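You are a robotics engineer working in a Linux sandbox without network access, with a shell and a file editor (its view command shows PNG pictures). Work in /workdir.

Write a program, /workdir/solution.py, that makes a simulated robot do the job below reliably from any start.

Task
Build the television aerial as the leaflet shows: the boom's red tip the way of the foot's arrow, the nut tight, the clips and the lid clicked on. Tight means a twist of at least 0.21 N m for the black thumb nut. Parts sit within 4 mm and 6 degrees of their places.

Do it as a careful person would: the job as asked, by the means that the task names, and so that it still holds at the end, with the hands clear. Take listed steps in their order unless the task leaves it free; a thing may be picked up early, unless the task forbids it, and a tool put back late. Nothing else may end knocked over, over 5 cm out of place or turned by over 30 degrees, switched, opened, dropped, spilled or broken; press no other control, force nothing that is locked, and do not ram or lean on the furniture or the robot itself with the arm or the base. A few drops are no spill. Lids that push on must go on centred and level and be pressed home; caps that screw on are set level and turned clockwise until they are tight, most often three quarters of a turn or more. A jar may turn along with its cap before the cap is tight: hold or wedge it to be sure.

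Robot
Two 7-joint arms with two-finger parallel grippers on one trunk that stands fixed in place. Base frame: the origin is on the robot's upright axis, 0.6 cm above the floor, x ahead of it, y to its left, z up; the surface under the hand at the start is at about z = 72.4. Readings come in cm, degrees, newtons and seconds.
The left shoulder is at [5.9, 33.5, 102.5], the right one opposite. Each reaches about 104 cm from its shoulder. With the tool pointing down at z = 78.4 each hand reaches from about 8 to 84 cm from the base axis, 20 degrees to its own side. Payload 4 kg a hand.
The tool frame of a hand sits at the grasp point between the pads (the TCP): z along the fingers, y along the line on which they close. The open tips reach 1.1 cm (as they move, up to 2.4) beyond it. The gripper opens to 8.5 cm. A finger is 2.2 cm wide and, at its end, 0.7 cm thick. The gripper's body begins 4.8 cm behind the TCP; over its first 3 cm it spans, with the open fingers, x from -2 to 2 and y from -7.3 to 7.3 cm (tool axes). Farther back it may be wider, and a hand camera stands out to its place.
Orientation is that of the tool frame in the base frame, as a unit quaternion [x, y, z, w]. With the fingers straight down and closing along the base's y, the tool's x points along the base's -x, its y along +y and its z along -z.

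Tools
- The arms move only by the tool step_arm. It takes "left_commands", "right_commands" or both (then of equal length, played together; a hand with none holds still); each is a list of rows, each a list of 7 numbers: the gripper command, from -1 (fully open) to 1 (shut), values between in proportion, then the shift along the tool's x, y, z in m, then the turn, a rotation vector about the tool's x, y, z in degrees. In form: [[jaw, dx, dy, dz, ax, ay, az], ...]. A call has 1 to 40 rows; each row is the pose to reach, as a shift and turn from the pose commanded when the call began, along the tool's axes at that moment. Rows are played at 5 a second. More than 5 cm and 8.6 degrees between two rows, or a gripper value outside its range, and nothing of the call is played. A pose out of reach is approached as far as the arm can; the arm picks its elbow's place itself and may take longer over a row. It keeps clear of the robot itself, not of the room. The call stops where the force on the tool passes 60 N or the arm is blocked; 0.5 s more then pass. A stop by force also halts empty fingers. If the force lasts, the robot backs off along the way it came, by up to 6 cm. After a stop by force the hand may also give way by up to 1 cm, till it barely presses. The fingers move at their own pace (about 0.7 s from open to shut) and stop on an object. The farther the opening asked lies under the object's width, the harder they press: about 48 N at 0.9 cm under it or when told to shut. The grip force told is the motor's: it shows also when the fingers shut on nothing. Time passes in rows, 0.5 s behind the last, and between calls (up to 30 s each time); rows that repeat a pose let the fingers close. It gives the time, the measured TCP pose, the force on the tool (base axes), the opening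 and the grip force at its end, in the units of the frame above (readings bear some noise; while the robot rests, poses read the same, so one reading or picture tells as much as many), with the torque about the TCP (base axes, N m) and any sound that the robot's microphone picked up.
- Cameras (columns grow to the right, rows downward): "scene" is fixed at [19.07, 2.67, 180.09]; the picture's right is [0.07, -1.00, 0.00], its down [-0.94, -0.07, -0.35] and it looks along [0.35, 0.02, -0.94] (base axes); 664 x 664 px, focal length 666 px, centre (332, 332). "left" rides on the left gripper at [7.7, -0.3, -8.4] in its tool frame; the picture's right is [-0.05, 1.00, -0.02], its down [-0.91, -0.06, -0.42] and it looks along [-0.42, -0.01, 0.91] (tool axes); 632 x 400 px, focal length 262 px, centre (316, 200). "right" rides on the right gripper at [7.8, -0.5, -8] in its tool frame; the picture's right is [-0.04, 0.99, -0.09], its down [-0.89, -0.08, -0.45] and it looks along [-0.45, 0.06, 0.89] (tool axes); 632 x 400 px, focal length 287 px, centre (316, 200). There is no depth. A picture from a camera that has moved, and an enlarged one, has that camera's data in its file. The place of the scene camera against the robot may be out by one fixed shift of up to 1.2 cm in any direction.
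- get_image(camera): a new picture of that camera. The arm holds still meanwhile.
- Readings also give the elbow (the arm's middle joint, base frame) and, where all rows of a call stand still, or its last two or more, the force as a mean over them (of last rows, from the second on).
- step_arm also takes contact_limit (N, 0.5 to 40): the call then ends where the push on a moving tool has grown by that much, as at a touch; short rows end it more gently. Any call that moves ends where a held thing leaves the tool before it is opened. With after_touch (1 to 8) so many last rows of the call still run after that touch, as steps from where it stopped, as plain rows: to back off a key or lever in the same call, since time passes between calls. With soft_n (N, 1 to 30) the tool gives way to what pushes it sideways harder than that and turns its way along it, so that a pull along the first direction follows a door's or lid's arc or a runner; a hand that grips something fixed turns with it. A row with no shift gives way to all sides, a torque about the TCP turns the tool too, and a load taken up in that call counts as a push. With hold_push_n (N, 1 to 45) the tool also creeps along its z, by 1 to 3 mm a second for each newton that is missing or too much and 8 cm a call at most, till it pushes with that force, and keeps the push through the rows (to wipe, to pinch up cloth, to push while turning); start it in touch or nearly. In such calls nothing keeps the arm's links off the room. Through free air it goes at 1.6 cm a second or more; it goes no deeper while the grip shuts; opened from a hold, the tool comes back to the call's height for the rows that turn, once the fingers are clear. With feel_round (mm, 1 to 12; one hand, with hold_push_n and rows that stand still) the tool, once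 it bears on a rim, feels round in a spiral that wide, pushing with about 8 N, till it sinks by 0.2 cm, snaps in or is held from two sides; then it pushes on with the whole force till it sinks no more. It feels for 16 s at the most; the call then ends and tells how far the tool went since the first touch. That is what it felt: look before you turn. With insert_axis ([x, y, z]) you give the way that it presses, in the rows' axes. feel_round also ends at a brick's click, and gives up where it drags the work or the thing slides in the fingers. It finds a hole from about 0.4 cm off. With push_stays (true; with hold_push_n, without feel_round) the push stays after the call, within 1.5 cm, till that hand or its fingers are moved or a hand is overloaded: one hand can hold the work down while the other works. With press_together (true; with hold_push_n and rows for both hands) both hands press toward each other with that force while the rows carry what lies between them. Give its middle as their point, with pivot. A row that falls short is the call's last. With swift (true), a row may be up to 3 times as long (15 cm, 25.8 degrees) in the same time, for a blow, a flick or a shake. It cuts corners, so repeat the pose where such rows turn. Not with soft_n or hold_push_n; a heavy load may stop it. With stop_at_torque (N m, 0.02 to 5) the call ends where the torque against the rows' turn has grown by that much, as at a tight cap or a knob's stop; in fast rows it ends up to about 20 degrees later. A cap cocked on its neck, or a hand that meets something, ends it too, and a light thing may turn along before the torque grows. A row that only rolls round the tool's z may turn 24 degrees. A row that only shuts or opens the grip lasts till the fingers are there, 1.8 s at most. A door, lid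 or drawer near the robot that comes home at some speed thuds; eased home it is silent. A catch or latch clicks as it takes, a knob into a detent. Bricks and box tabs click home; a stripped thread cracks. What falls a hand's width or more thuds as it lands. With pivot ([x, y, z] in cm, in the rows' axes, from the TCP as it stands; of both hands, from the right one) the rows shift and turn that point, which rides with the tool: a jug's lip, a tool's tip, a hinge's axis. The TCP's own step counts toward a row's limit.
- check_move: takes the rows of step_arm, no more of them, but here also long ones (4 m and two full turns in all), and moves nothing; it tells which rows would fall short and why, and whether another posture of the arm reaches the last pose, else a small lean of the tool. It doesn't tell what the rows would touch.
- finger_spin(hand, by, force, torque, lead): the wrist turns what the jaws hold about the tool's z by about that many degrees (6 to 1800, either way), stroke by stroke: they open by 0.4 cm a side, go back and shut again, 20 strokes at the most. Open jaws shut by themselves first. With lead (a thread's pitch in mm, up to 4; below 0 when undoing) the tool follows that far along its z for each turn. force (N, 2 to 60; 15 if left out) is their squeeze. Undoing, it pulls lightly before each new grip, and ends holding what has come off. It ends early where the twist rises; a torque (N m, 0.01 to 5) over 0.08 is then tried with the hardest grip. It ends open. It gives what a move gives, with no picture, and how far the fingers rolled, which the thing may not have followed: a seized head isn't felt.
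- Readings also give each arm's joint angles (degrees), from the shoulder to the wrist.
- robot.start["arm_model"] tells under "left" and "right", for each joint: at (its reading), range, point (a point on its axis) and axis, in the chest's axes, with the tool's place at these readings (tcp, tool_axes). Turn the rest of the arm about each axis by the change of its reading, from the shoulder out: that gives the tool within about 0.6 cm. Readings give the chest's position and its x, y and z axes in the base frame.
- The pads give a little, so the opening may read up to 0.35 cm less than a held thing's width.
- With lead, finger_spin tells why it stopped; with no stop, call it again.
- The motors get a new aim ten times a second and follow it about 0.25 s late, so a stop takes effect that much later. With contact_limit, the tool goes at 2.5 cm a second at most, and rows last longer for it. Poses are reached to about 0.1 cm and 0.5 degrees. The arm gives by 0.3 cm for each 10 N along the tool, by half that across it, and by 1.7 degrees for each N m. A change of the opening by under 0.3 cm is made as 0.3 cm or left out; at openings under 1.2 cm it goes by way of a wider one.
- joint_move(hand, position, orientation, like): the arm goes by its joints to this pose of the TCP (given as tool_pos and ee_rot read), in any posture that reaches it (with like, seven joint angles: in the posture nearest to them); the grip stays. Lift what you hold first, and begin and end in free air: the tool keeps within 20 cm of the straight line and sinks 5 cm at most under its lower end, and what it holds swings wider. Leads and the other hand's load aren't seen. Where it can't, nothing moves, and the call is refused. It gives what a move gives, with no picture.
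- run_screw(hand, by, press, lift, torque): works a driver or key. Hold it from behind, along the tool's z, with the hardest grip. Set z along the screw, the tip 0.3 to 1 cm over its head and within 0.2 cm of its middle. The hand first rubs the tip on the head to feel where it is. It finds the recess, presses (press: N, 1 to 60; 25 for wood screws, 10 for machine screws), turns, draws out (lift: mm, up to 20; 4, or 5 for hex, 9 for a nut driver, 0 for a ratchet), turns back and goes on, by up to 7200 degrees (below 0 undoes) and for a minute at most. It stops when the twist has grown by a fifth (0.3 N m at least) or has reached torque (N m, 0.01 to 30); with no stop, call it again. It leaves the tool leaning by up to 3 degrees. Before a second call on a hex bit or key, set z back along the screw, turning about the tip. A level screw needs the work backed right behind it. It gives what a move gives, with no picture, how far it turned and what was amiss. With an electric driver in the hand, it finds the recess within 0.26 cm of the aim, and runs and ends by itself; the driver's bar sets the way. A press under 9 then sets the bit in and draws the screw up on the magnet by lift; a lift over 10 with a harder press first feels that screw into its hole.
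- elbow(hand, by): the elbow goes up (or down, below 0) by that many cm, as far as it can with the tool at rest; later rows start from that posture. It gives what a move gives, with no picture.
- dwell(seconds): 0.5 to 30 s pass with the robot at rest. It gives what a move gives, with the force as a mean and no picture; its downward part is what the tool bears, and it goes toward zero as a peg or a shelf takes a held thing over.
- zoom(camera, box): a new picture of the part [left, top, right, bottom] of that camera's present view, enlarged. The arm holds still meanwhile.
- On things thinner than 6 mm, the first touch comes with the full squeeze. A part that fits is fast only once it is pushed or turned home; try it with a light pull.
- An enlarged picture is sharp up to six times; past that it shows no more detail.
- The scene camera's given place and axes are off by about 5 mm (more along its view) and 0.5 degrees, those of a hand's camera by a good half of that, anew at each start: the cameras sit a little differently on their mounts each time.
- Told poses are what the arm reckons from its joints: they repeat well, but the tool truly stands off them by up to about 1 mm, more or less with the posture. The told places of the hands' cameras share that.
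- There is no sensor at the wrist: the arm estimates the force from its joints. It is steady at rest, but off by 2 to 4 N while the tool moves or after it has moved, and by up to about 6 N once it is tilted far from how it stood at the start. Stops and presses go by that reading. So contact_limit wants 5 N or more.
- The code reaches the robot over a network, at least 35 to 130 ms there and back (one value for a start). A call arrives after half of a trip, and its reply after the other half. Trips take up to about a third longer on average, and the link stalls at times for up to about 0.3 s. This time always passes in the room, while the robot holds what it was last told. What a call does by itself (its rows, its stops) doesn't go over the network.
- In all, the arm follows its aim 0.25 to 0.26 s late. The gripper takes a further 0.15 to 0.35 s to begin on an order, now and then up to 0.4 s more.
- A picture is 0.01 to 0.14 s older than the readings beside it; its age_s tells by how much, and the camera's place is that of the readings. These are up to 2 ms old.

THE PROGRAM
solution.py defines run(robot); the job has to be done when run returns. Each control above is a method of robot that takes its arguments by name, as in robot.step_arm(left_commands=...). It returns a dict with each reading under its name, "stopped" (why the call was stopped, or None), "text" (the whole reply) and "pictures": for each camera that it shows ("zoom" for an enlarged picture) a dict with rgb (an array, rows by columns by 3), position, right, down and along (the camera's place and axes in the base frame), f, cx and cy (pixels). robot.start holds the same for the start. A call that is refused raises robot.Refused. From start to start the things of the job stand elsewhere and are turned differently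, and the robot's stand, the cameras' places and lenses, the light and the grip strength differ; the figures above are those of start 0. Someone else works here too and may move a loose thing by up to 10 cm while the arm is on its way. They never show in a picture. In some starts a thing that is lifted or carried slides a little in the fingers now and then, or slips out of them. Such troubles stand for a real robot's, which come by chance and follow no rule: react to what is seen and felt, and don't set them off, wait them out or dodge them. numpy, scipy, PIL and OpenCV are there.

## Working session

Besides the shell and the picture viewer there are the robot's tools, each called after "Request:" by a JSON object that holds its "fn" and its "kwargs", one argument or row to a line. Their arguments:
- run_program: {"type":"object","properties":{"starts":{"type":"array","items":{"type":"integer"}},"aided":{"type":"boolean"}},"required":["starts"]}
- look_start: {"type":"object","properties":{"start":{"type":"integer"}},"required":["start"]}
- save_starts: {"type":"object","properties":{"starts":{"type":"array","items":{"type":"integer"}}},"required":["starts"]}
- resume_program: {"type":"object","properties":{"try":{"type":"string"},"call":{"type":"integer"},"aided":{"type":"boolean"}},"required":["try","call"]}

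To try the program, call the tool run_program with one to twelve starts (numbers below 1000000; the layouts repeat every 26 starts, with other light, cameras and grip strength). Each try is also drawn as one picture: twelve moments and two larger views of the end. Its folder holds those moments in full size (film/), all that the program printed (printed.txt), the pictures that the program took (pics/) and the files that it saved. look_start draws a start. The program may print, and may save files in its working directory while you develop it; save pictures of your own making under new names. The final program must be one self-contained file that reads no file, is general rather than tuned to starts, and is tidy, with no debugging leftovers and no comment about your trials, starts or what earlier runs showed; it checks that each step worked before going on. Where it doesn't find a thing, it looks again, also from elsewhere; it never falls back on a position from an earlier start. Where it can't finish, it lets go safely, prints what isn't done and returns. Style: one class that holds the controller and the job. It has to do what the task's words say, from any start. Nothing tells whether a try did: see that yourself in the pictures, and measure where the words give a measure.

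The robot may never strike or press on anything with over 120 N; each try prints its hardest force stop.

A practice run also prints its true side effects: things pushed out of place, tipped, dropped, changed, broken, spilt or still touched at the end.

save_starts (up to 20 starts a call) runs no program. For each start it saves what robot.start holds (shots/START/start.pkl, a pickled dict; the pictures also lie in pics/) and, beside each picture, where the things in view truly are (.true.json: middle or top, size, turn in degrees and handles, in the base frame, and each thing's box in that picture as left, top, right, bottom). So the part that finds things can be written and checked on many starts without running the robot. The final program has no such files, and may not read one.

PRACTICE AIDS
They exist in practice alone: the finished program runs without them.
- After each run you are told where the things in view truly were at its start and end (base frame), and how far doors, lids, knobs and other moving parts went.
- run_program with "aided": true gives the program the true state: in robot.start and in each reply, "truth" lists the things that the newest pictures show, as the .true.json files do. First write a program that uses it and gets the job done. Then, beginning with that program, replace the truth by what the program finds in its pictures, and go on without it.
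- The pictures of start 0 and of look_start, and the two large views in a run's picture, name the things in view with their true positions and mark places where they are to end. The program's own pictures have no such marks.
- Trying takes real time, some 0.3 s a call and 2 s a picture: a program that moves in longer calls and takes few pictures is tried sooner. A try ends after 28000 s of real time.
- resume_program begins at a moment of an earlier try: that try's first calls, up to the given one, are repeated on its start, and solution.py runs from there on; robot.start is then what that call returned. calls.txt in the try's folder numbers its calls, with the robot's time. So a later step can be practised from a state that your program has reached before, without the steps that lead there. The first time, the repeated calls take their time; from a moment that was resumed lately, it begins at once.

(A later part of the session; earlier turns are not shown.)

```bash
cd /workdir && cat src/20_vision.py src/25_find.py
```

```text
# ---------------------------------------------------------------- fitting models to pictures

PROFILE_STEP = 0.02


def make_view(picture, hand, camera, screens):
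    """A picture with its camera's pose and the placed models that may stand in the way."""
    tone = np.log(picture["rgb"].astype(np.float32) + 25.0)
    return SimpleNamespace(tone=cv2.GaussianBlur(tone, (0, 0), 0.8), camera=camera, eye=camera[:3, 3],
                           f=picture["f"], centre=np.array([picture["cx"], picture["cy"]]) - 0.5,
                           hand=hand, screens=screens, coarse=None)


def screened(view, bodies):
    return SimpleNamespace(**{**vars(view), "screens": view.screens + list(bodies)})


def project(view, points):
    local = (points - view.eye) @ view.camera[:3, :3]
    return view.centre + view.f * local[..., :2] / np.maximum(local[..., 2:], 0.1)


def in_sight(view, points):
    pixels = project(view, points)
    seen = ((pixels > 3) & (pixels < np.array(view.tone.shape[1::-1]) - 4)).all(1)
    for screen in view.screens:
        back = inv(screen.pose)
        seen[seen] = ~hidden(screen.model, carry(back, points[seen]), carry(back, view.eye), 0.0)
    return seen


def tone_at(view, points):
    return cv2.remap(view.tone, project(view, points).astype(np.float32), None, cv2.INTER_LINEAR,
                     borderMode=cv2.BORDER_REPLICATE)


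def outline(model, pose, view):
    """The model's edge points that the view shows, with their tangents and normals."""
    eye = carry(inv(pose), view.eye)
    across = np.cross(model.tangents, unit(eye - model.points))
    normals = unit(across)
    points = model.points + normals * model.radii[:, None]
    seen = (np.linalg.norm(across, axis=1) > 0.3) & ~hidden(model, points, eye)
    points = carry(pose, points)
    seen[seen] = in_sight(view, points[seen])
    return points[seen], model.tangents[seen] @ pose[:3, :3].T, normals[seen] @ pose[:3, :3].T


def edge_profiles(view, points, tangents, normals, reach):
    """For each point, how much like a sharp edge (0 to 1) the picture is along its normal."""
    pixel = np.linalg.norm(points - view.eye, axis=1).mean() / view.f
    steps = round(reach / PROFILE_STEP)
    line = points[:, None] + normals[:, None] * (np.arange(-steps, steps + 1) * PROFILE_STEP)[:, None]
    tone = np.mean([tone_at(view, line + t * tangents[:, None]) for t in (-0.1, -0.03, 0.03, 0.1)], 0)
    width = max(pixel / PROFILE_STEP, 1.2)
    slope = np.linalg.norm(ndimage.gaussian_filter1d(tone, 0.7 * width, axis=1, order=1), axis=2) * width
    around = ndimage.gaussian_filter1d(slope, 2.5 * width, axis=1)
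    return np.maximum(slope - around, 0) / (0.5 * slope + 0.008)


def fit(pairs, pose, slack, swing, pivot=(0, 0, 0), ray=(0, 0, 0), stretch=0.0, axes=np.eye(3)):
    """Moves a model onto the edges of the pictures.

    pairs are (model, view); slack (cm) and swing (degrees, about the pivot) tell for each of the axes
    how far the pose may be off, ray is a further doubt along one line and stretch the doubt in size.
    Gives the pose, the change of size and a score: the share of the edges that were found.
    """
    chance = np.random.default_rng(0)
    doubt = np.diag(np.r_[np.ones(3) * slack, np.radians(np.ones(3) * swing), stretch + 1e-5] ** 2)
    for block in (doubt[:3, :3], doubt[3:6, 3:6]):
        block[:] = axes @ block @ axes.T
    doubt[:3, :3] += np.outer(ray, ray)
    stiffness, moved = inv(doubt), np.zeros(7)
    for reach, blurs in ((1.2, (0.14, 0.1, 0.07)), (0.6, (0.07, 0.05)), (0.4, ()), (0.4, ())):
        centre, sized = carry(pose, pivot), pose @ np.diag([*np.ones(3) + moved[6], 1])
        profiles, effects = [], []
        for model, view in pairs:
            points, tangents, normals = outline(model, sized, view)
            if len(points) > 5:
                profiles.append(edge_profiles(view, points, tangents, normals, reach))
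                effects.append(np.c_[normals, np.cross(points - centre, normals),
                                     ((points - pose[:3, 3]) * normals).sum(1)])
        if not profiles:
            return SimpleNamespace(pose=pose, growth=1.0, score=0.0, count=0)
        profiles, effects = np.vstack(profiles), np.vstack(effects)
        offsets = np.linspace(-reach, reach, profiles.shape[1])
        step, spread = np.zeros(7), doubt * (1.0 if reach > 1 else 0.15)
        for blur in blurs:
            soft = ndimage.gaussian_filter1d(ndimage.maximum_filter1d(
                profiles, 1 + 2 * round(blur / PROFILE_STEP / 2), axis=1), blur / PROFILE_STEP / 2, axis=1)
            soft[:, [0, -1]] = 0
            for _ in range(2):
                tries = np.vstack([step, chance.multivariate_normal(step, spread, 500)])
                cells = np.clip((tries @ effects.T + reach) / PROFILE_STEP + 0.5, 0, len(offsets) - 1)
                merit = soft[np.arange(len(soft)), cells.astype(int)].mean(1)
                merit -= 0.002 * ((tries + moved) @ stiffness * (tries + moved)).sum(1)
                best = tries[np.argsort(-merit)[:30]]
                step = best[0]
                spread = 0.6 * (best - step).T @ (best - step) / len(best) + 0.03 * spread
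        for window in (0.06, 0.05, 0.04, 0.04, 0.04, 0.04):
            miss = offsets - (effects @ step)[:, None]
            pull = profiles ** 2 * np.exp(-0.5 * (miss / window) ** 2)
            weights = pull.max(1) / 0.08 ** 2
            wanted = (pull * miss).sum(1) / (pull.sum(1) + 1e-9)
            step = step + np.linalg.solve(effects.T * weights @ effects + stiffness,
                                          effects.T @ (weights * wanted) - stiffness @ (moved + step))
        moved += step
        pose = shift(*(centre + step[:3])) @ turn(*np.degrees(step[3:6])) @ shift(*-centre) @ pose
    score = np.minimum(np.sqrt(pull.max(1)) / 0.6, 1).sum() / (len(pull) + 15)
    return SimpleNamespace(pose=pose, growth=1 + moved[6], score=score, count=len(pull))


# ---------------------------------------------------------------- finding things in wide pictures

RED, ORANGE, YELLOW, BLUE = (1, -1.8, 0.8), (1, -1, 0), (0.3, 0.7, -1), (-0.3, -0.7, 1)
GREEN, LIGHT, GREY = (-0.5, 1, -0.5), (0.4, 0.3, 0.3), None
HUE = np.float32([[1, -1, 0], [0, 1, -1], [0.12, 0.12, 0.12]]).T
BOARD_THICKNESS, MAT_THICKNESS, MAT_DEPTH = 0.8, 0.5, 24.0
UPRIGHT, ON_SIDE, OVERTURNED = turn(), turn(y=90), turn(y=180)

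# The patch that gives a part away: its colour, its least width, its reach, and its place on the part.
PATCHES = {"foot": (RED, 1.0, 2.2, (5.2, 0, 1.2)), "boom": (RED, 0.6, 1.8, (20.0, 0, 1.1)),
           "yellow": (YELLOW, 1.0, 2.6, (0, 0, 1.9)), "orange": (ORANGE, 1.0, 2.6, (0, 0, 1.9)),
           "blue": (BLUE, 1.0, 2.6, (0, 0, 1.9)), "dipole": (LIGHT, 2.0, 4.0, (0, 0, 2.5)),
           "lid": (GREY, 2.0, 4.0, (0, 0, 0.9)), "reflector": (GREY, 0.9, 2.4, (0, 0, 1.9)),
           "nut": (GREY, 1.4, 2.2, (0, 0, 1.1)), "balun": (GREEN, 0.3, 4.0, (0, 0, 0.2))}


def on_level(view, pixels, z):
    """Where the rays of the pixels meet the height z."""
    rays = np.c_[(pixels - view.centre) / view.f, np.ones(len(pixels))] @ view.camera[:3, :3].T
    return view.eye + rays * (z - view.eye[2]) / np.minimum(rays[:, 2:], -0.05)


def disc(width):
    return cv2.getStructuringElement(cv2.MORPH_ELLIPSE, (int(width) | 1,) * 2)


def find_board(views, level):
    """The green board: the pose of its top's middle (y along its length) and its half sizes."""
    step = 0.25
    grid = np.stack(np.meshgrid(np.arange(30, 100, step), np.arange(-70, 75, step), level), -1)[:, :, 0]
    votes = np.zeros(grid.shape[:2])
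    for hand in {view.hand for view in views}:
        own = [view for view in views if view.hand == hand]
        seen = np.array([in_sight(view, grid.reshape(-1, 3)).reshape(votes.shape) for view in own])
        hues = np.array([cv2.medianBlur(tone_at(view, grid), 3) @ HUE[:, :2] for view in own])
        greenness = np.minimum(-hues[seen][:, 0], hues[seen][:, 1])
        green = np.median(hues[seen][greenness > np.percentile(greenness, 70)], 0)
        votes += (np.where(np.linalg.norm(hues - green, axis=3) < 0.1, 1.1, -1) * seen).sum(0)
    green = cv2.morphologyEx((votes > 0).astype(np.uint8), cv2.MORPH_OPEN, disc(5))
    labels, _ = ndimage.label(cv2.morphologyEx(green, cv2.MORPH_CLOSE, disc(15)))
    points = grid[labels == 1 + np.bincount(labels.ravel(), minlength=2)[1:].argmax()]
    spans = {yaw: np.percentile(carry(turn(z=-yaw), points), (0.2, 99.8), axis=0) for yaw in np.arange(-30, 30, 0.25)}
    yaw = min(spans, key=lambda yaw: np.ptp(spans[yaw], axis=0)[:2].prod())
    return SimpleNamespace(pose=turn(z=yaw) @ shift(*spans[yaw].mean(0)), half=np.ptp(spans[yaw], axis=0)[:2] / 2 + 0.1)


def find_wall(views, board):
    """How far beyond the board's right end the table ends at the dark wall."""
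    beyond = np.arange(9, 25, 0.2)
    grid = np.stack(np.meshgrid(np.arange(-20, 10, 0.5), -board.half[1] - beyond,
                                -BOARD_THICKNESS - MAT_THICKNESS), -1)[:, :, 0]
    points = carry(board.pose, grid)
    falls = sum(ndimage.gaussian_filter1d(tone_at(view, points).mean(2), 3, axis=0, order=1)
                * in_sight(view, points.reshape(-1, 3)).reshape(grid.shape[:2]) for view in views)
    return np.percentile(beyond[falls.argmin(0)], 30)


def ground_level(board, point):
    """The board's top over the board, the mat's elsewhere."""
    inside = (np.abs(carry(inv(board.pose), point)[:2]) < board.half).all()
    return board.pose[2, 3] - (0.0 if inside else BOARD_THICKNESS)


def in_work_area(board, point):
    x, y, _ = carry(inv(board.pose), point)
    return -MAT_DEPTH - board.half[0] < x < board.half[0] + 8 and -14 - board.half[1] < y < board.half[1] + 6


def coarse(view, level):
    """The view at a millimetre a pixel, with a map of its edges for each of twelve directions."""
    if view.coarse is None:
        factor = min(1.0, (view.eye[2] - level) / view.f / 0.1)
        tone = cv2.resize(view.tone, None, fx=factor, fy=factor, interpolation=cv2.INTER_AREA)
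        down, right = np.gradient(tone, axis=(0, 1))
        slopes = [np.linalg.norm(np.float32(np.cos(a)) * down - np.float32(np.sin(a)) * right, axis=2)
                  for a in np.arange(12) * np.pi / 12]
        edges = [np.maximum(slopes[k] - 1.5 * slopes[k - 6] - 0.003, 0) for k in range(12)]
        edges = [cv2.GaussianBlur(cv2.dilate(edge / (edge + 0.025), disc(3)), (0, 0), 1.0) for edge in edges]
        view.coarse = SimpleNamespace(**{**vars(view), "tone": tone, "edges": np.array(edges), "f": view.f * factor,
                                         "centre": (view.centre + 0.5) * factor - 0.5})
    return view.coarse


def patches(view, kind, level):
    """Spots that have the colour and size of the part's patch, as (strength, pixel)."""
    colour, least, reach, _ = PATCHES[kind]
    per_cm = view.f / (view.eye[2] - level) / 2
    tone = cv2.medianBlur(((view.tone - 3.15) * 100).astype(np.uint8), int(3.6 * least * per_cm) | 1)
    tone = tone[::2, ::2] / np.float32(100)
    around = np.array([tone - np.roll(tone, np.rint(reach * per_cm * np.r_[np.cos(a), np.sin(a)]).astype(int), (0, 1))
                       for a in np.arange(16) * np.pi / 8])
    contrast = np.linalg.norm(around @ HUE, axis=3) if colour is GREY else around @ np.float32(colour)
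    relief = np.sort(contrast, axis=0)[2:6].mean(0)
    if colour is GREY:
        relief *= np.clip(1.5 - np.linalg.norm(tone @ HUE[:, :2], axis=2) / 0.2, 0, 1) * (around.mean((0, 3)) < 0.3)
    relief = cv2.GaussianBlur(np.maximum(relief, 0), (0, 0), reach * per_cm / 4)
    peaks = np.argwhere((relief == ndimage.maximum_filter(relief, int(2 * per_cm))) & (relief > 0.015))
    return [(relief[row, column], 2 * np.array([[column, row]])) for row, column in peaks]


def guesses(view, kind, scale, pixel, board, raised):
    """The likeliest poses of a part whose patch is at the pixel, as (match, pose)."""
    model, anchor = part_model(kind, scale), np.multiply(PATCHES[kind][3], scale)
    level = ground_level(board, on_level(view, pixel, board.pose[2, 3] + 1 + raised)[0]) + raised
    step = min(10.0, np.degrees(0.35 / np.linalg.norm(model.points - anchor, axis=1).max()))
    nudges = np.array(list(itertools.product(range(-10, 11, 2), repeat=2)))
    found = []
    for rest, sweep in resting_ways(kind):
        height = carry(rest, anchor)[2] - carry(rest, model.points)[:, 2].min()
        spot, tried = on_level(view, pixel, level + height)[0], []
        for yaw in np.arange(0, sweep, step):
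            pose = shift(*spot) @ turn(z=yaw) @ rest @ shift(*-anchor)
            points, tangents, _ = outline(model, pose, view)
            at = project(view, points)
            way = np.rint(heading((project(view, points + 0.1 * tangents) - at).T) / 15).astype(int) % 12
            at = np.clip(np.rint(at).astype(int) + nudges[:, None], 0, np.array(view.tone.shape[1::-1]) - 1)
            match = view.edges[way, at[..., 1], at[..., 0]].sum(1) / (len(way) + 0.1 * len(model.points))
            moved = on_level(view, pixel + nudges[match.argmax()], spot[2])[0] - spot
            tried.append((match.max(), shift(*moved) @ pose))
        matches = np.array([match for match, _ in tried])
        peaks = matches == ndimage.maximum_filter1d(matches, int(60 / step), mode="wrap")
        found += itertools.compress(tried, peaks)
    return sorted(found, key=lambda guess: -guess[0])


def resting_ways(kind):
    """The faces that a part can lie on, each with the turn after which it looks the same again."""
    if kind in ROD_LENGTH:
        return [(UPRIGHT, 180), (ON_SIDE, 360), (OVERTURNED, 180)]
    return [(UPRIGHT, {"foot": 360, "boom": 360, "nut": 1}.get(kind, 180))]


def has_colour(views, kind, point):
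    """Whether the views show the colour of this kind of rod's clip at the point."""
    tones = [tone_at(view, point[None, None])[0, 0] for view in views if in_sight(view, point[None])[0]]
    if kind not in ROD_LENGTH or not tones:
        return True
    red, yellow, _ = np.median(tones, 0) @ HUE
    warmth = red + yellow
    return {"orange": warmth > 0.45 and red > 0.35 * yellow, "yellow": warmth > 0.45 and red < 0.47 * yellow,
            "blue": warmth < -0.22, "reflector": -0.3 < warmth < 0.45}[kind]


def leads(views, kind, scale, board, known=(), near=None, raised=0.0):
    """Rough sightings of a part as (guesses, view): the clear ones first, then the best of the rest."""
    level, spots = board.pose[2, 3] + raised, []
    for view in views:
        small = coarse(view, level)
        for strength, pixel in patches(small, kind, level):
            ray = np.vstack([on_level(small, pixel, level + z) for z in np.arange(-1, 8.5, 0.25)])
            spot = ray[8]
            if (in_work_area(board, spot) and in_sight(view, spot[None])[0]
                    and all(distance(thing.model, carry(inv(thing.pose), ray)).min() > -0.4 for thing in known)):
                away = 0 if near is None else np.linalg.norm(spot - near)
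                spots.append((strength / (1 + away / 10), spot, small, pixel))
    tried, faint = [], []
    for _, spot, small, pixel in sorted(spots, key=lambda spot: -spot[0]):
        if len(tried) < 40 and sum(np.linalg.norm(spot - other) < 2 for other in tried) < 3:
            tried.append(spot)
            likely = guesses(small, kind, scale, pixel, board, raised)
            if likely[0][0] > 0.6:
                yield likely, small
            else:
                faint.append((likely, small))
    yield from sorted(faint, key=lambda lead: -lead[0][0][0])[:5]


def tilt_doubt(kind, angle):
    """The foot and the boom lie flat; the small parts may be propped up on something."""
    return (0.3, 0.3, 2) if kind in ("foot", "boom") else (angle, angle, 2)


def measure_foot(views, level):
    """Finds the foot when neither the kit's size nor the board's height is known: (pose, scale), or None."""
    everywhere = SimpleNamespace(pose=shift(z=level), half=np.array([200.0, 200.0]))
    best, best_score = None, 0.6
    for likely, small in leads(views, "foot", 1.0, everywhere):
        own = [view for view in views if view.hand == small.hand]
        first = fit([(part_model("foot", 1.0), view) for view in own if view.eye is small.eye], likely[0][1], 0.4,
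                    (0.1, 0.1, 2), ray=2.5 * unit(likely[0][1][:3, 3] - small.eye)).pose
        for scale in (0.92, 0.96, 1.0, 1.04, 1.08):
            found = fit([(part_model("foot", scale), view) for view in own],
                        placed(first, small.eye + scale * (first[:3, 3] - small.eye)), 0.15, (0.1, 0.1, 1),
                        ray=0.8 * unit(first[:3, 3] - small.eye), stretch=0.02)
            if found.score > best_score:
                best, best_score = (found.pose, scale * found.growth), found.score
        if best_score > 0.75:
            break
    return best


def search(views, kind, scale, board, known=(), near=None, raised=0.0):
    """The best fit of a part to the views that is none of the known things, or None."""
    model, anchor = part_model(kind, scale), np.multiply(PATCHES[kind][3], scale)
    best, best_merit = None, 1.08
    for likely, small in leads(views, kind, scale, board, known, near, raised):
        for match, pose in likely[:4]:
            if match < 0.8 * likely[0][0]:
                break
            own = [view for view in views if view.hand == small.hand]
            found = fit([(model, view) for view in own], pose, 0.25, tilt_doubt(kind, 6), anchor,
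                        0.8 * unit(carry(pose, anchor) - small.eye))
            if (match + found.score > best_merit and has_colour(own, kind, carry(found.pose, anchor))
                    and clearance([body(model, found.pose)], known) > -0.45):
                best, best_merit = found, match + found.score
        if best_merit > 1.3:
            break
    return best
```

```bash
cd /workdir && cat src/30_plan.py; sed -n 1,330p src/40_job.py
```

```text
# ---------------------------------------------------------------- reach, paths and grips

SIDE_OF = {"left": 1, "right": -1}
OTHER = {"left": "right", "right": "left"}
WIDE_OPEN = 8.5


def arm_of(start, hand):
    """An arm's shoulder and the lengths of its links."""
    told = start["arm_model"][hand]
    joints = np.array([told["point"][1], told["point"][3], told["point"][5], told["tcp"]])
    upper, fore, wrist = np.linalg.norm(np.diff(joints, axis=0), axis=1)
    return SimpleNamespace(shoulder=joints[0] @ np.array(start["chest axes"]) + start["chest position"],
                           upper=upper, fore=fore, wrist=wrist, side=SIDE_OF[hand])


def posture(arm, tools):
    """How the arm stands, elbow up, at each of the tool poses; twist is the wrist's turn from its middle."""
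    x, z = tools[..., :3, 0], tools[..., :3, 2]
    out = tools[..., :3, 3] - arm.wrist * z - arm.shoulder
    reach = np.linalg.norm(out, axis=-1, keepdims=True)
    along = np.minimum((reach ** 2 + arm.upper ** 2 - arm.fore ** 2) / (2 * reach), arm.upper)
    elbow = unit(out) * along + unit(UP - out * out[..., 2:] / reach ** 2) * np.sqrt(arm.upper ** 2 - along ** 2)
    fore = unit(out - elbow)
    return SimpleNamespace(reach=reach[..., 0], elbow=arm.shoulder + elbow, inboard=-arm.side * heading(out.T),
                           bend=np.degrees(np.arccos(np.clip((fore * z).sum(-1), -1, 1))),
                           twist=np.degrees(np.arctan2((np.cross(x, fore) * z).sum(-1), (fore * x).sum(-1))))


def effort(arm, tools, most_lean=42.0):
    """What each of the tool poses costs the arm; infinite where it is out of reach."""
    stand = posture(arm, tools)
    lean = np.degrees(np.arccos(np.clip(-tools[..., 2, 2], -1, 1)))
    cost = ((lean / 25) ** 2 + ((stand.twist - 15 * arm.side) / 140) ** 4 + (stand.inboard / 60) ** 2
            + np.maximum(stand.reach - 62, 0) / 10)
    possible = ((lean < most_lean) & (np.abs(stand.twist) < 165) & (stand.bend > 8) & (stand.bend < 112)
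                & (stand.reach > 27) & (stand.reach < arm.upper + arm.fore - 1.5) & (stand.inboard < 72))
    return np.where(possible, cost, np.inf)


def sweep(arm, start, goal):
    """Poses along the straight line, the wrist turning the way round that its range allows."""
    (yaw, lean), (last_yaw, last_lean) = yaw_and_lean(start), yaw_and_lean(goal)
    twist = posture(arm, goal).twist - posture(arm, start).twist
    swing = twist + wrap(last_yaw - yaw - twist)
    count = 2 + int(max(apart(start, goal) / 2, abs(swing) / 6, np.linalg.norm(last_lean - lean) / 6))
    return [tool_pose(start[:3, 3] + u * (goal - start)[:3, 3], yaw + u * swing, lean + u * (last_lean - lean))
            for u in np.linspace(0, 1, count)]


def paced(path, stride):
    """One pose a row along the path, easing in and out."""
    path = np.array(path)
    turns = Rotation.from_matrix(path[:, :3, :3])
    rows = np.maximum(np.linalg.norm(np.diff(path[:, :3, 3], axis=0), axis=1) / stride,
                      np.degrees((turns[1:] * turns[:-1].inv()).magnitude()) / 8.0)
    marks = np.r_[0, np.cumsum(rows + 1e-6)]
    speeds = np.r_[0.4, np.ones(int(marks[-1] + 0.2)), 0.6, 0.3] if marks[-1] > 1 else np.ones(1)
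    at = np.minimum(np.cumsum(speeds) / speeds.sum(), 1) * marks[-1]
    poses = np.tile(np.eye(4), (len(at), 1, 1))
    poses[:, :3, :3] = Slerp(marks, turns)(at).as_matrix()
    poses[:, :3, 3] = np.transpose([np.interp(at, marks, path[:, axis, 3]) for axis in range(3)])
    return poses


@lru_cache(maxsize=None)
def grips(kind, scale):
    """The ways to hold a part: tool poses in its frame, each with the width between the pads and a cost."""
    found = []

    def add(point, facing, width, depths, cost=0.0, pitches=range(-40, 41, 10), flips=(0, 180)):
        for pitch, flip, (rank, depth) in itertools.product(pitches, flips, enumerate(depths)):
            pose = (shift(*np.multiply(point, scale)) @ facing @ turn(x=180) @ turn(y=pitch) @ turn(z=flip)
                    @ shift(z=depth * scale - tip_reach(width * scale)))
            found.append((pose, width * scale, cost + 0.35 * rank ** 2))

    crosswise = turn(z=90)
    if kind in ROD_LENGTH:
        add((0, 0, 2.35), crosswise, 1.58, (0.6, 0.3))
        for out, side, roll in itertools.product((2.7, 3.5, 4.4, 5.3, 6.2), SIDES, range(0, 360, 9)):
            if out < ROD_LENGTH[kind] / 2 - 0.7:
                add((0, side * out, 2.35), turn(y=roll) @ crosswise, 0.76, (0.8, 0.5, 0.35), 0.3 * out,
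                    range(-36, 37, 12))
    elif kind == "dipole":
        add((0, 0, 2.5), crosswise, 4.0, (0.8, 0.4))
        for y in (-5.5, -3.8, 3.8, 5.5):
            add((0, y, 2.5), crosswise, 3.0, (0.9,), 0.6 * abs(y))
    elif kind == "foot":
        add((0, 0, 5.7), UPRIGHT, 2.42, (1.2,))
    elif kind == "boom":
        for x, flip in itertools.product((-5.5, -3.4, 3.4, 5.5), (0, 180)):
            add((x, 0, 0.75), UPRIGHT, 1.49, (0.4, 0.1), 0.4 * abs(x) + 2.0 * ((x > 0) == (flip == 0)), flips=[flip])
    elif kind == "nut":
        for yaw in range(0, 180, 15):
            add((0, 0, 1.2), turn(z=yaw), 2.8, (0.65, 0.4))
    elif kind == "lid":
        add((0, 0, 0.9), crosswise, 4.56, (0.5, 0.25))
        add((0, 0, 0.9), UPRIGHT, 5.16, (0.5, 0.25), 0.3)
    else:
        add((0, 0, 1.1), UPRIGHT, 1.4, (0.4, 0.25))
        add((0, 0, 1.1), crosswise, 1.3, (0.4, 0.25), 1.0)
    poses, widths, costs = (np.array(column) for column in zip(*found))
    return SimpleNamespace(poses=poses, widths=widths, costs=costs)


def alike(kind):
    """The turns after which a part fits its seat just the same."""
    return [turn(z=yaw) for yaw in range(0, 360, {"foot": 360, "boom": 360, "nut": 30}.get(kind, 180))]


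def misfit(kind, pose, seat):
    """How far a part is from its seat: the shift in the seat's axes, and the angle."""
    off = inv(seat) @ pose
    angle = tilt(off) if kind == "nut" else min(np.linalg.norm(turn_of(off @ same)) for same in alike(kind))
    return off[:3, 3], angle


# ---------------------------------------------------------------- the controller and the job

ROUGH_LEVEL = 73.5
STAND_OFF = 6.5
SEEN = 0.58

# The leaflet's steps: the part, what it goes on, its seat there, and how far above the seat it enters.
STEPS = [("boom", "foot", (0, 0, 5.5), 2.6), ("nut", "foot", (0, 0, 7.0), 1.1),
         *[(kind, "boom", (RIBS[kind][0], 0, 0.45), 1.1) for kind in ("dipole", "reflector")],
         ("balun", "dipole", (0, 0, 1.93), 1.4), ("lid", "dipole", (0, 0, 2.8), 0.6),
         *[(kind, "boom", (x, 0, 0.45), 1.1) for kind in ("blue", "yellow", "orange") for x in RIBS[kind]]]


class AerialBuilder:
    """Drives the robot through the leaflet's steps. A step that goes wrong raises RuntimeError and is tried again."""

    def __init__(self, robot):
        self.robot, self.last = robot, dict(robot.start)
        self.arms = {hand: arm_of(robot.start, hand) for hand in SIDE_OF}
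        self.opening = dict.fromkeys(SIDE_OF, WIDE_OPEN)
        self.mount_error = {hand: np.eye(4) for hand in SIDE_OF}
        self.held = {}
        self.things, self.reserved = [], []
        self.board = self.site = self.scale = self.room = None
        self.clicks = 0

    # ------------------------------------------------------------ readings and moves

    def call(self, name, **arguments):
        try:
            reply = getattr(self.robot, name)(**arguments)
        except self.robot.Refused as refusal:
            raise RuntimeError(f"{name} was refused: {refusal}") from refusal
        self.last.update(reply)
        self.clicks += any(sound in str(reply.get("heard")) for sound in ("snap", "click"))
        for hand, thing in self.held.items():
            thing.pose = self.pose(hand) @ inv(thing.grip)
        return reply

    def pose(self, hand):
        pose = shift(*self.last[f"{hand}_tool_pos"])
        pose[:3, :3] = Rotation.from_quat(self.last[f"{hand}_ee_rot"]).as_matrix()
        return pose

    def width(self, hand):
        return self.last[f"{hand}_width"]

    def push(self, hand):
        return self.last[f"{hand}_contact_force"][2]

    def play(self, hand, rows, **options):
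        """Plays rows of shifts (cm) and turns; tells whether the call was stopped."""
        jaw = np.clip(1 - 2 * self.opening[hand] / WIDE_OPEN, -1, 1)
        rows = np.c_[np.full(len(rows), jaw), np.multiply(rows, [0.01] * 3 + [1] * 3)].round(6)
        reply = self.call("step_arm", **{f"{hand}_commands": rows.tolist()}, **options)
        if hand in self.held and self.width(hand) < min(0.4, self.held[hand].width / 2):
            raise RuntimeError(f"the {self.held.pop(hand).kind} slipped out of the fingers")
        return bool(reply["stopped"])

    def follow(self, hand, path, stride=4.0, **options):
        """Moves the tool along the poses; tells whether it was stopped."""
        poses = paced([self.pose(hand), *path], stride)
        for chunk in np.array_split(poses, -(-len(poses) // 21)):
            steps = inv(self.pose(hand)) @ chunk
            if np.linalg.norm(steps[0, :3, 3]) > 4.9 or np.linalg.norm(turn_of(steps[0])) > 8.4:
                steps = [*paced([np.eye(4), steps[0]], stride), *steps[1:]]
            if self.play(hand, [[*step[:3, 3], *turn_of(step)] for step in steps], **options):
                return True
        return False

    def settle(self, hand, goal):
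        """Takes out what a move has left of the way to the goal."""
        for _ in range(3):
            if apart(self.pose(hand), goal) > 0.04 or np.linalg.norm(turn_of(inv(goal) @ self.pose(hand))) > 0.4:
                self.follow(hand, [goal], 1.5)

    def feel(self, hand, goal, force=6.0, stride=0.35):
        """Moves gently to the goal or to a touch; tells how much of the way is left."""
        self.follow(hand, [goal], stride, contact_limit=force)
        return apart(self.pose(hand), goal)

    def jaws(self, hand, opening):
        if abs(opening - self.opening[hand]) > 0.05:
            self.opening[hand] = opening
            self.play(hand, np.zeros((2, 6)))

    def back_off(self, hand, way=STAND_OFF):
        self.follow(hand, [self.pose(hand) @ shift(z=-way)], 2.0)

    # ------------------------------------------------------------ keeping clear

    def floor(self, sunk=0.0):
        return body(self.room.floor, self.board.pose @ shift(z=-BOARD_THICKNESS - sunk))

    def hand_body(self, hand):
        return body(hand_model(round(self.width(hand), 1)), self.pose(hand))

    def obstacles(self, hand, *apart_from):
        things = [thing for thing in self.things if all(thing is not one for one in (self.held.get(hand), *apart_from))]
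        return things + [self.room] * (self.room is not None)

    def load(self, hand, tool):
        """The hand and what it holds, with the tool at the given pose."""
        bodies = [body(self.hand_body(hand).model, tool)]
        if hand in self.held:
            bodies.append(body(self.held[hand].model, tool @ inv(self.held[hand].grip)))
        return bodies

    def lifted(self, hand, path):
        """The path raised just over all that is in its way, or None if no height will do."""
        others = self.obstacles(hand) + [self.hand_body(OTHER[hand])]
        if self.board is not None:
            others += [self.board, self.floor()]
        ends = [clearance(self.load(hand, pose), others) for pose in (path[0], path[-1])]
        margin, heights = np.clip(min(ends) - 0.2, 0.6, 1.8), []
        for pose in path[1:-1]:
            lift = next((lift for lift in np.arange(0, 20, 1.5)
                         if clearance(self.load(hand, shift(z=lift) @ pose), others, margin) >= margin), None)
            if lift is None:
                return None
            heights.append(pose[2, 3] + lift)
        heights = np.r_[path[0][2, 3], heights, path[-1][2, 3]]
        raised = np.where(heights > [pose[2, 3] for pose in path], heights, 0)
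        heights = np.maximum(heights, ndimage.maximum_filter1d(raised, 5))
        heights = np.minimum(np.maximum.accumulate(heights), np.maximum.accumulate(heights[::-1])[::-1])
        return [shift(z=z - pose[2, 3]) @ pose for z, pose in zip(heights, path)] + [path[-1]]

    def travel(self, hand, goal):
        """Takes the hand through free air to the goal, turning in mid-table where there is no room for it."""
        arm, start = self.arms[hand], self.pose(hand)
        middle = np.r_[48.0, 14.0 * arm.side, max(start[2, 3], goal[2, 3])]
        for stops in ([], [placed(start, middle), placed(goal, middle)]):
            stops = [start, *stops, goal]
            path = self.lifted(hand, [pose for a, b in zip(stops, stops[1:]) for pose in sweep(arm, a, b)])
            if path is not None:
                break
        else:
            raise RuntimeError(f"no free way for the {hand} hand")
        if self.follow(hand, path, 3.0 if hand in self.held else 4.5) or apart(self.pose(hand), goal) > 2.0:
            raise RuntimeError(f"the {hand} hand was held up on its way")

    def park(self, hand):
        goal = tool_pose((40, 42, 103) if hand == "left" else (62, -29, 104), 0)
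        if apart(self.pose(hand), goal) > 3:
            self.travel(hand, goal)

    # ------------------------------------------------------------ looking

    def view(self, hand, picture):
        camera = shift(*picture["position"])
        camera[:3, :3] = Rotation.from_matrix(np.c_[picture["right"], picture["down"], picture["along"]]).as_matrix()
        fingers = body(hand_model(round(self.width(hand), 1), False), self.pose(hand))
        return make_view(picture, hand, camera @ self.mount_error[hand], [fingers, self.hand_body(OTHER[hand])])

    def zoom(self, hand, corner, size):
        return self.call("zoom", camera=hand, box=np.r_[corner, corner + size].astype(int).tolist())["pictures"]["zoom"]

    def sharp_view(self, hand):
        """The camera's whole view, put together from four enlarged quarters."""
        whole = self.call("get_image", camera=hand)["pictures"][hand]["rgb"]
        height, width = whole.shape[0] // 2, whole.shape[1] // 2
        rgb = np.zeros((4 * height, 4 * width, 3), np.float32)
        for x, y in ((width, height), (0, height), (width, 0), (0, 0)):
            quarter = self.zoom(hand, np.array([x, y]), (width, height))
            gain = whole[y:y + height, x:x + width].mean((0, 1)) / quarter["rgb"].mean((0, 1))
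            rgb[2 * y:2 * (y + height), 2 * x:2 * (x + width)] = np.minimum(quarter["rgb"] * gain, 255)
        return self.view(hand, {**quarter, "rgb": rgb})

    def close_views(self, hand, point, span):
        """The camera's view, and an enlarged one that takes in the span round the point."""
        wide = self.view(hand, self.call("get_image", camera=hand)["pictures"][hand])
        whole = np.array(wide.tone.shape[1::-1])
        size = whole * np.clip(span * wide.f / np.linalg.norm(point - wide.eye) / whole[1], 0.2, 0.7)
        corner = np.clip(project(wide, point) - size / 2, 0, whole - size)
        return [wide, self.view(hand, self.zoom(hand, corner, size))]

    def calibrate(self, hand):
        """Finds how the camera really sits on the hand, from the finger pads at three openings."""
        side, pairs = SIDE_OF[hand], []
        self.travel(hand, tool_pose((40, 12 * side, ROUGH_LEVEL + 13), -90 * side))
        for opening in (2.0, 5.0, WIDE_OPEN):
            self.jaws(hand, opening)
            view = self.sharp_view(hand)
            view.screens = []
            pairs.append((pad_model(self.width(hand)), view))
        tool = self.pose(hand)
        found = max((fit(pairs, tool @ shift(z=z), 0.3, 0.3, carry(inv(tool), view.eye)) for z in (0, -0.4, 0.4)),
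                    key=lambda found: found.score)
        if found.score > 0.75:
            self.mount_error[hand] = inv(view.camera) @ tool @ inv(found.pose) @ view.camera

    def overlook(self, hand, x, y, yaw=0.0):
        self.travel(hand, tool_pose((x, y, ROUGH_LEVEL + 30), yaw, (8 + x / 7, 0)))
        self.jaws(hand, WIDE_OPEN)
        return self.sharp_view(hand)

    def survey(self, offset=0.0):
        """Views of the whole table from above."""
        views = []
        for hand, inner, outer in (("right", -8, -29), ("left", 14, 36)):
            self.park(OTHER[hand])
            for x, y in ((36, (inner + outer) / 2), (54, inner), (71, inner), (71, outer), (54, outer)):
                views.append(self.overlook(hand, x - offset, y + offset, -4 * offset))
        return views

    def take_stock(self):
        """Measures the kit's size, the board and the room round it, and finds the parts."""
        for offset in (0.0, 4.0):
            views = self.survey(offset)
            foot = measure_foot(views, ROUGH_LEVEL)
            if foot is not None:
                break
        else:
            raise RuntimeError("the foot is nowhere to be seen")
        self.scale = round(foot[1], 3)
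        board = self.board = find_board(views, foot[0][2, 3])
        depth, length = board.half
        board.model = make_model([box(depth, length, (-BOARD_THICKNESS, 0))], pitch=1.0)
        wall = -length - find_wall(views, board)
        leaflet, leaflet_size, _ = box((0, 10), 29, (0, 29))
        solids = [box(100, (wall - 20, wall), (-5, 100)), box((-14, 50), (length + 4.5, 90), (-5, 11.5)),
                  (shift(depth + 2, 0, -1.3) @ turn(y=17) @ leaflet, leaflet_size, False)]
        self.room = body(make_model(solids, pitch=3.0), board.pose)
        self.room.floor = make_model([box(100, 100, (-20, 0))], pitch=30.0)
        self.site = placed(board.pose, carry(board.pose, (-depth - 12.5, 0, -BOARD_THICKNESS))) @ turn(z=90)
        self.site = self.site @ shift((3.0 - self.site[1, 3]) / self.site[1, 0])
        boom = search(views, "boom", self.scale, board)
        if boom is not None:
            growth = fit([(part_model("boom", self.scale), view) for view in views], boom.pose, 0.2, 0.2, stretch=0.01)
            self.scale = round(self.scale * (1 + 2 * growth.growth) / 3, 3)
        self.add("foot", foot[0])
        self.find_missing(views)

    def add(self, kind, pose):
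        self.things.append(SimpleNamespace(kind=kind, model=part_model(kind, self.scale), pose=pose, built=False))

    def of_kind(self, kind):
        return [thing for thing in self.things if thing.kind == kind]

    def missing(self):
        return [kind for kind in PATCHES for _ in range(len(RIBS.get(kind, [0])) - len(self.of_kind(kind)))]

    def find_missing(self, views, near=None):
        for kind in self.missing():
            found = search(views, kind, self.scale, self.board, self.things, near)
            if found is not None:
                self.add(kind, found.pose)

    def forget(self, thing):
        self.things = [other for other in self.things if other is not thing]

    def hunt(self, kind, near=None):
        """Looks for a missing part: from above where it was last, then all over the table."""
        if near is not None:
            hand = "left" if near[1] > 3 else "right"
            self.park(OTHER[hand])
            x, y = np.clip(near[0] - 4, 36, 70), np.clip(near[1], -23, 40)
            self.find_missing([self.overlook(hand, x, y + step) for step in (-6, 8)], near)
        for offset in (0.0, 4.0):
            if kind in self.missing():
                self.find_missing(self.survey(offset), near)
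        if kind in self.missing():
            raise RuntimeError(f"the {kind} is nowhere to be seen")

    def refit(self, thing, views, slack=0.25, angle=3.0):
        """Corrects a thing's pose; tells whether the views show it there, or None if they can't tell."""
        others = [other for other in self.things if other is not thing and apart(other.pose, thing.pose) < 25]
        anchor = np.multiply(PATCHES[thing.kind][3], (0, 0, self.scale))
        pairs = [(thing.model, screened(view, others)) for view in views]
        found = fit(pairs, thing.pose, slack, tilt_doubt(thing.kind, angle), anchor)
        if found.count < 40:
            return None
        if found.score > SEEN:
            thing.pose = found.pose
        return found.score > SEEN

    def refit_held(self, hand, views):
        """Measures how the held thing sits between the pads now."""
        thing, tool = self.held[hand], self.pose(hand)
        pinch = carry(thing.grip, (0, 0, tip_reach(thing.width) - 0.6))
        roll = 4.0 if thing.width < 1 else 0.5
        found = max((fit([(thing.model, view) for view in views], thing.pose, (slack, 0.05, slack),
                         (roll, 12 * slack, 0.5), pinch, axes=tool[:3, :3]) for slack in (0.15, 0.6)),
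                    key=lambda found: round(found.score, 2))
        if found.score < SEEN:
            raise RuntimeError(f"the {thing.kind} has shifted in the fingers")
        thing.pose, thing.grip = found.pose, inv(found.pose) @ tool

    def refit_aerial(self, views, point):
        """Corrects the pose of all that is built so far, which may have slid on the mat."""
        built = [thing for thing in self.things if thing.built]
        frame = shift(*point)
        pairs = [(joined(built, frame), screened(view, self.held.values())) for view in views]
        found = fit(pairs, frame, (0.35, 0.35, 0.08), (0.1, 0.1, 1.5))
        if found.score < SEEN:
            raise RuntimeError("the aerial has been moved")
        for thing in built:
            thing.pose = found.pose @ inv(frame) @ thing.pose

    # ------------------------------------------------------------ taking and putting down

    def room_for(self, thing, pose, grip, opening):
        """How clear of everything the hand stays on its way in to a grip on the thing at the pose."""
        lowest = carry(pose, thing.model.points)[:, 2].min()
        sunk = np.clip(self.board.pose[2, 3] - BOARD_THICKNESS - lowest, 0, MAT_THICKNESS)
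        dent = np.clip(self.board.pose[2, 3] - lowest, 0, 0.3) * (lowest > self.board.pose[2, 3] - 0.4)
        hands = [body(hand_model(round(opening, 1)), pose @ grip @ shift(z=-back)) for back in (0, 1.5, 4)]
        ground = [self.floor(sunk), body(self.board.model, self.board.pose @ shift(z=-dent))]
        if clearance(hands[:1], ground, 0.15) < 0.15 or clearance(hands[:1], [body(thing.model, pose)], 0.1) < 0.1:
            return -1.0
        return clearance(hands, self.obstacles(None, thing), 1.0)

    def plan_grip(self, thing, onward, suits=None, hands=SIDE_OF):
        """The best grip on a loose thing as (hand, index, opening), or None.

        onward(hand) gives each grip's cost for what is to follow; suits(hand, index) has the last word.
        """
        ways, best, least = grips(thing.kind, self.scale), None, np.inf
        options = [(cost, hand, index) for hand in hands for index, cost in enumerate(
            ways.costs + effort(self.arms[hand], thing.pose @ ways.poses) + onward(hand)) if cost < np.inf]
        for cost, hand, index in sorted(options):
            if cost >= least:
                break
            for play, toll in ((1.5, 0.0), (0.9, 0.6)):
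                opening = ways.widths[index] + play
                room = self.room_for(thing, thing.pose, ways.poses[index], opening)
                total = cost + toll + 4 * (1 - room) ** 2
                if room > 0.1 and total < least and (suits is None or suits(hand, index)):
                    best, least = (hand, index, opening), total
        return best
```

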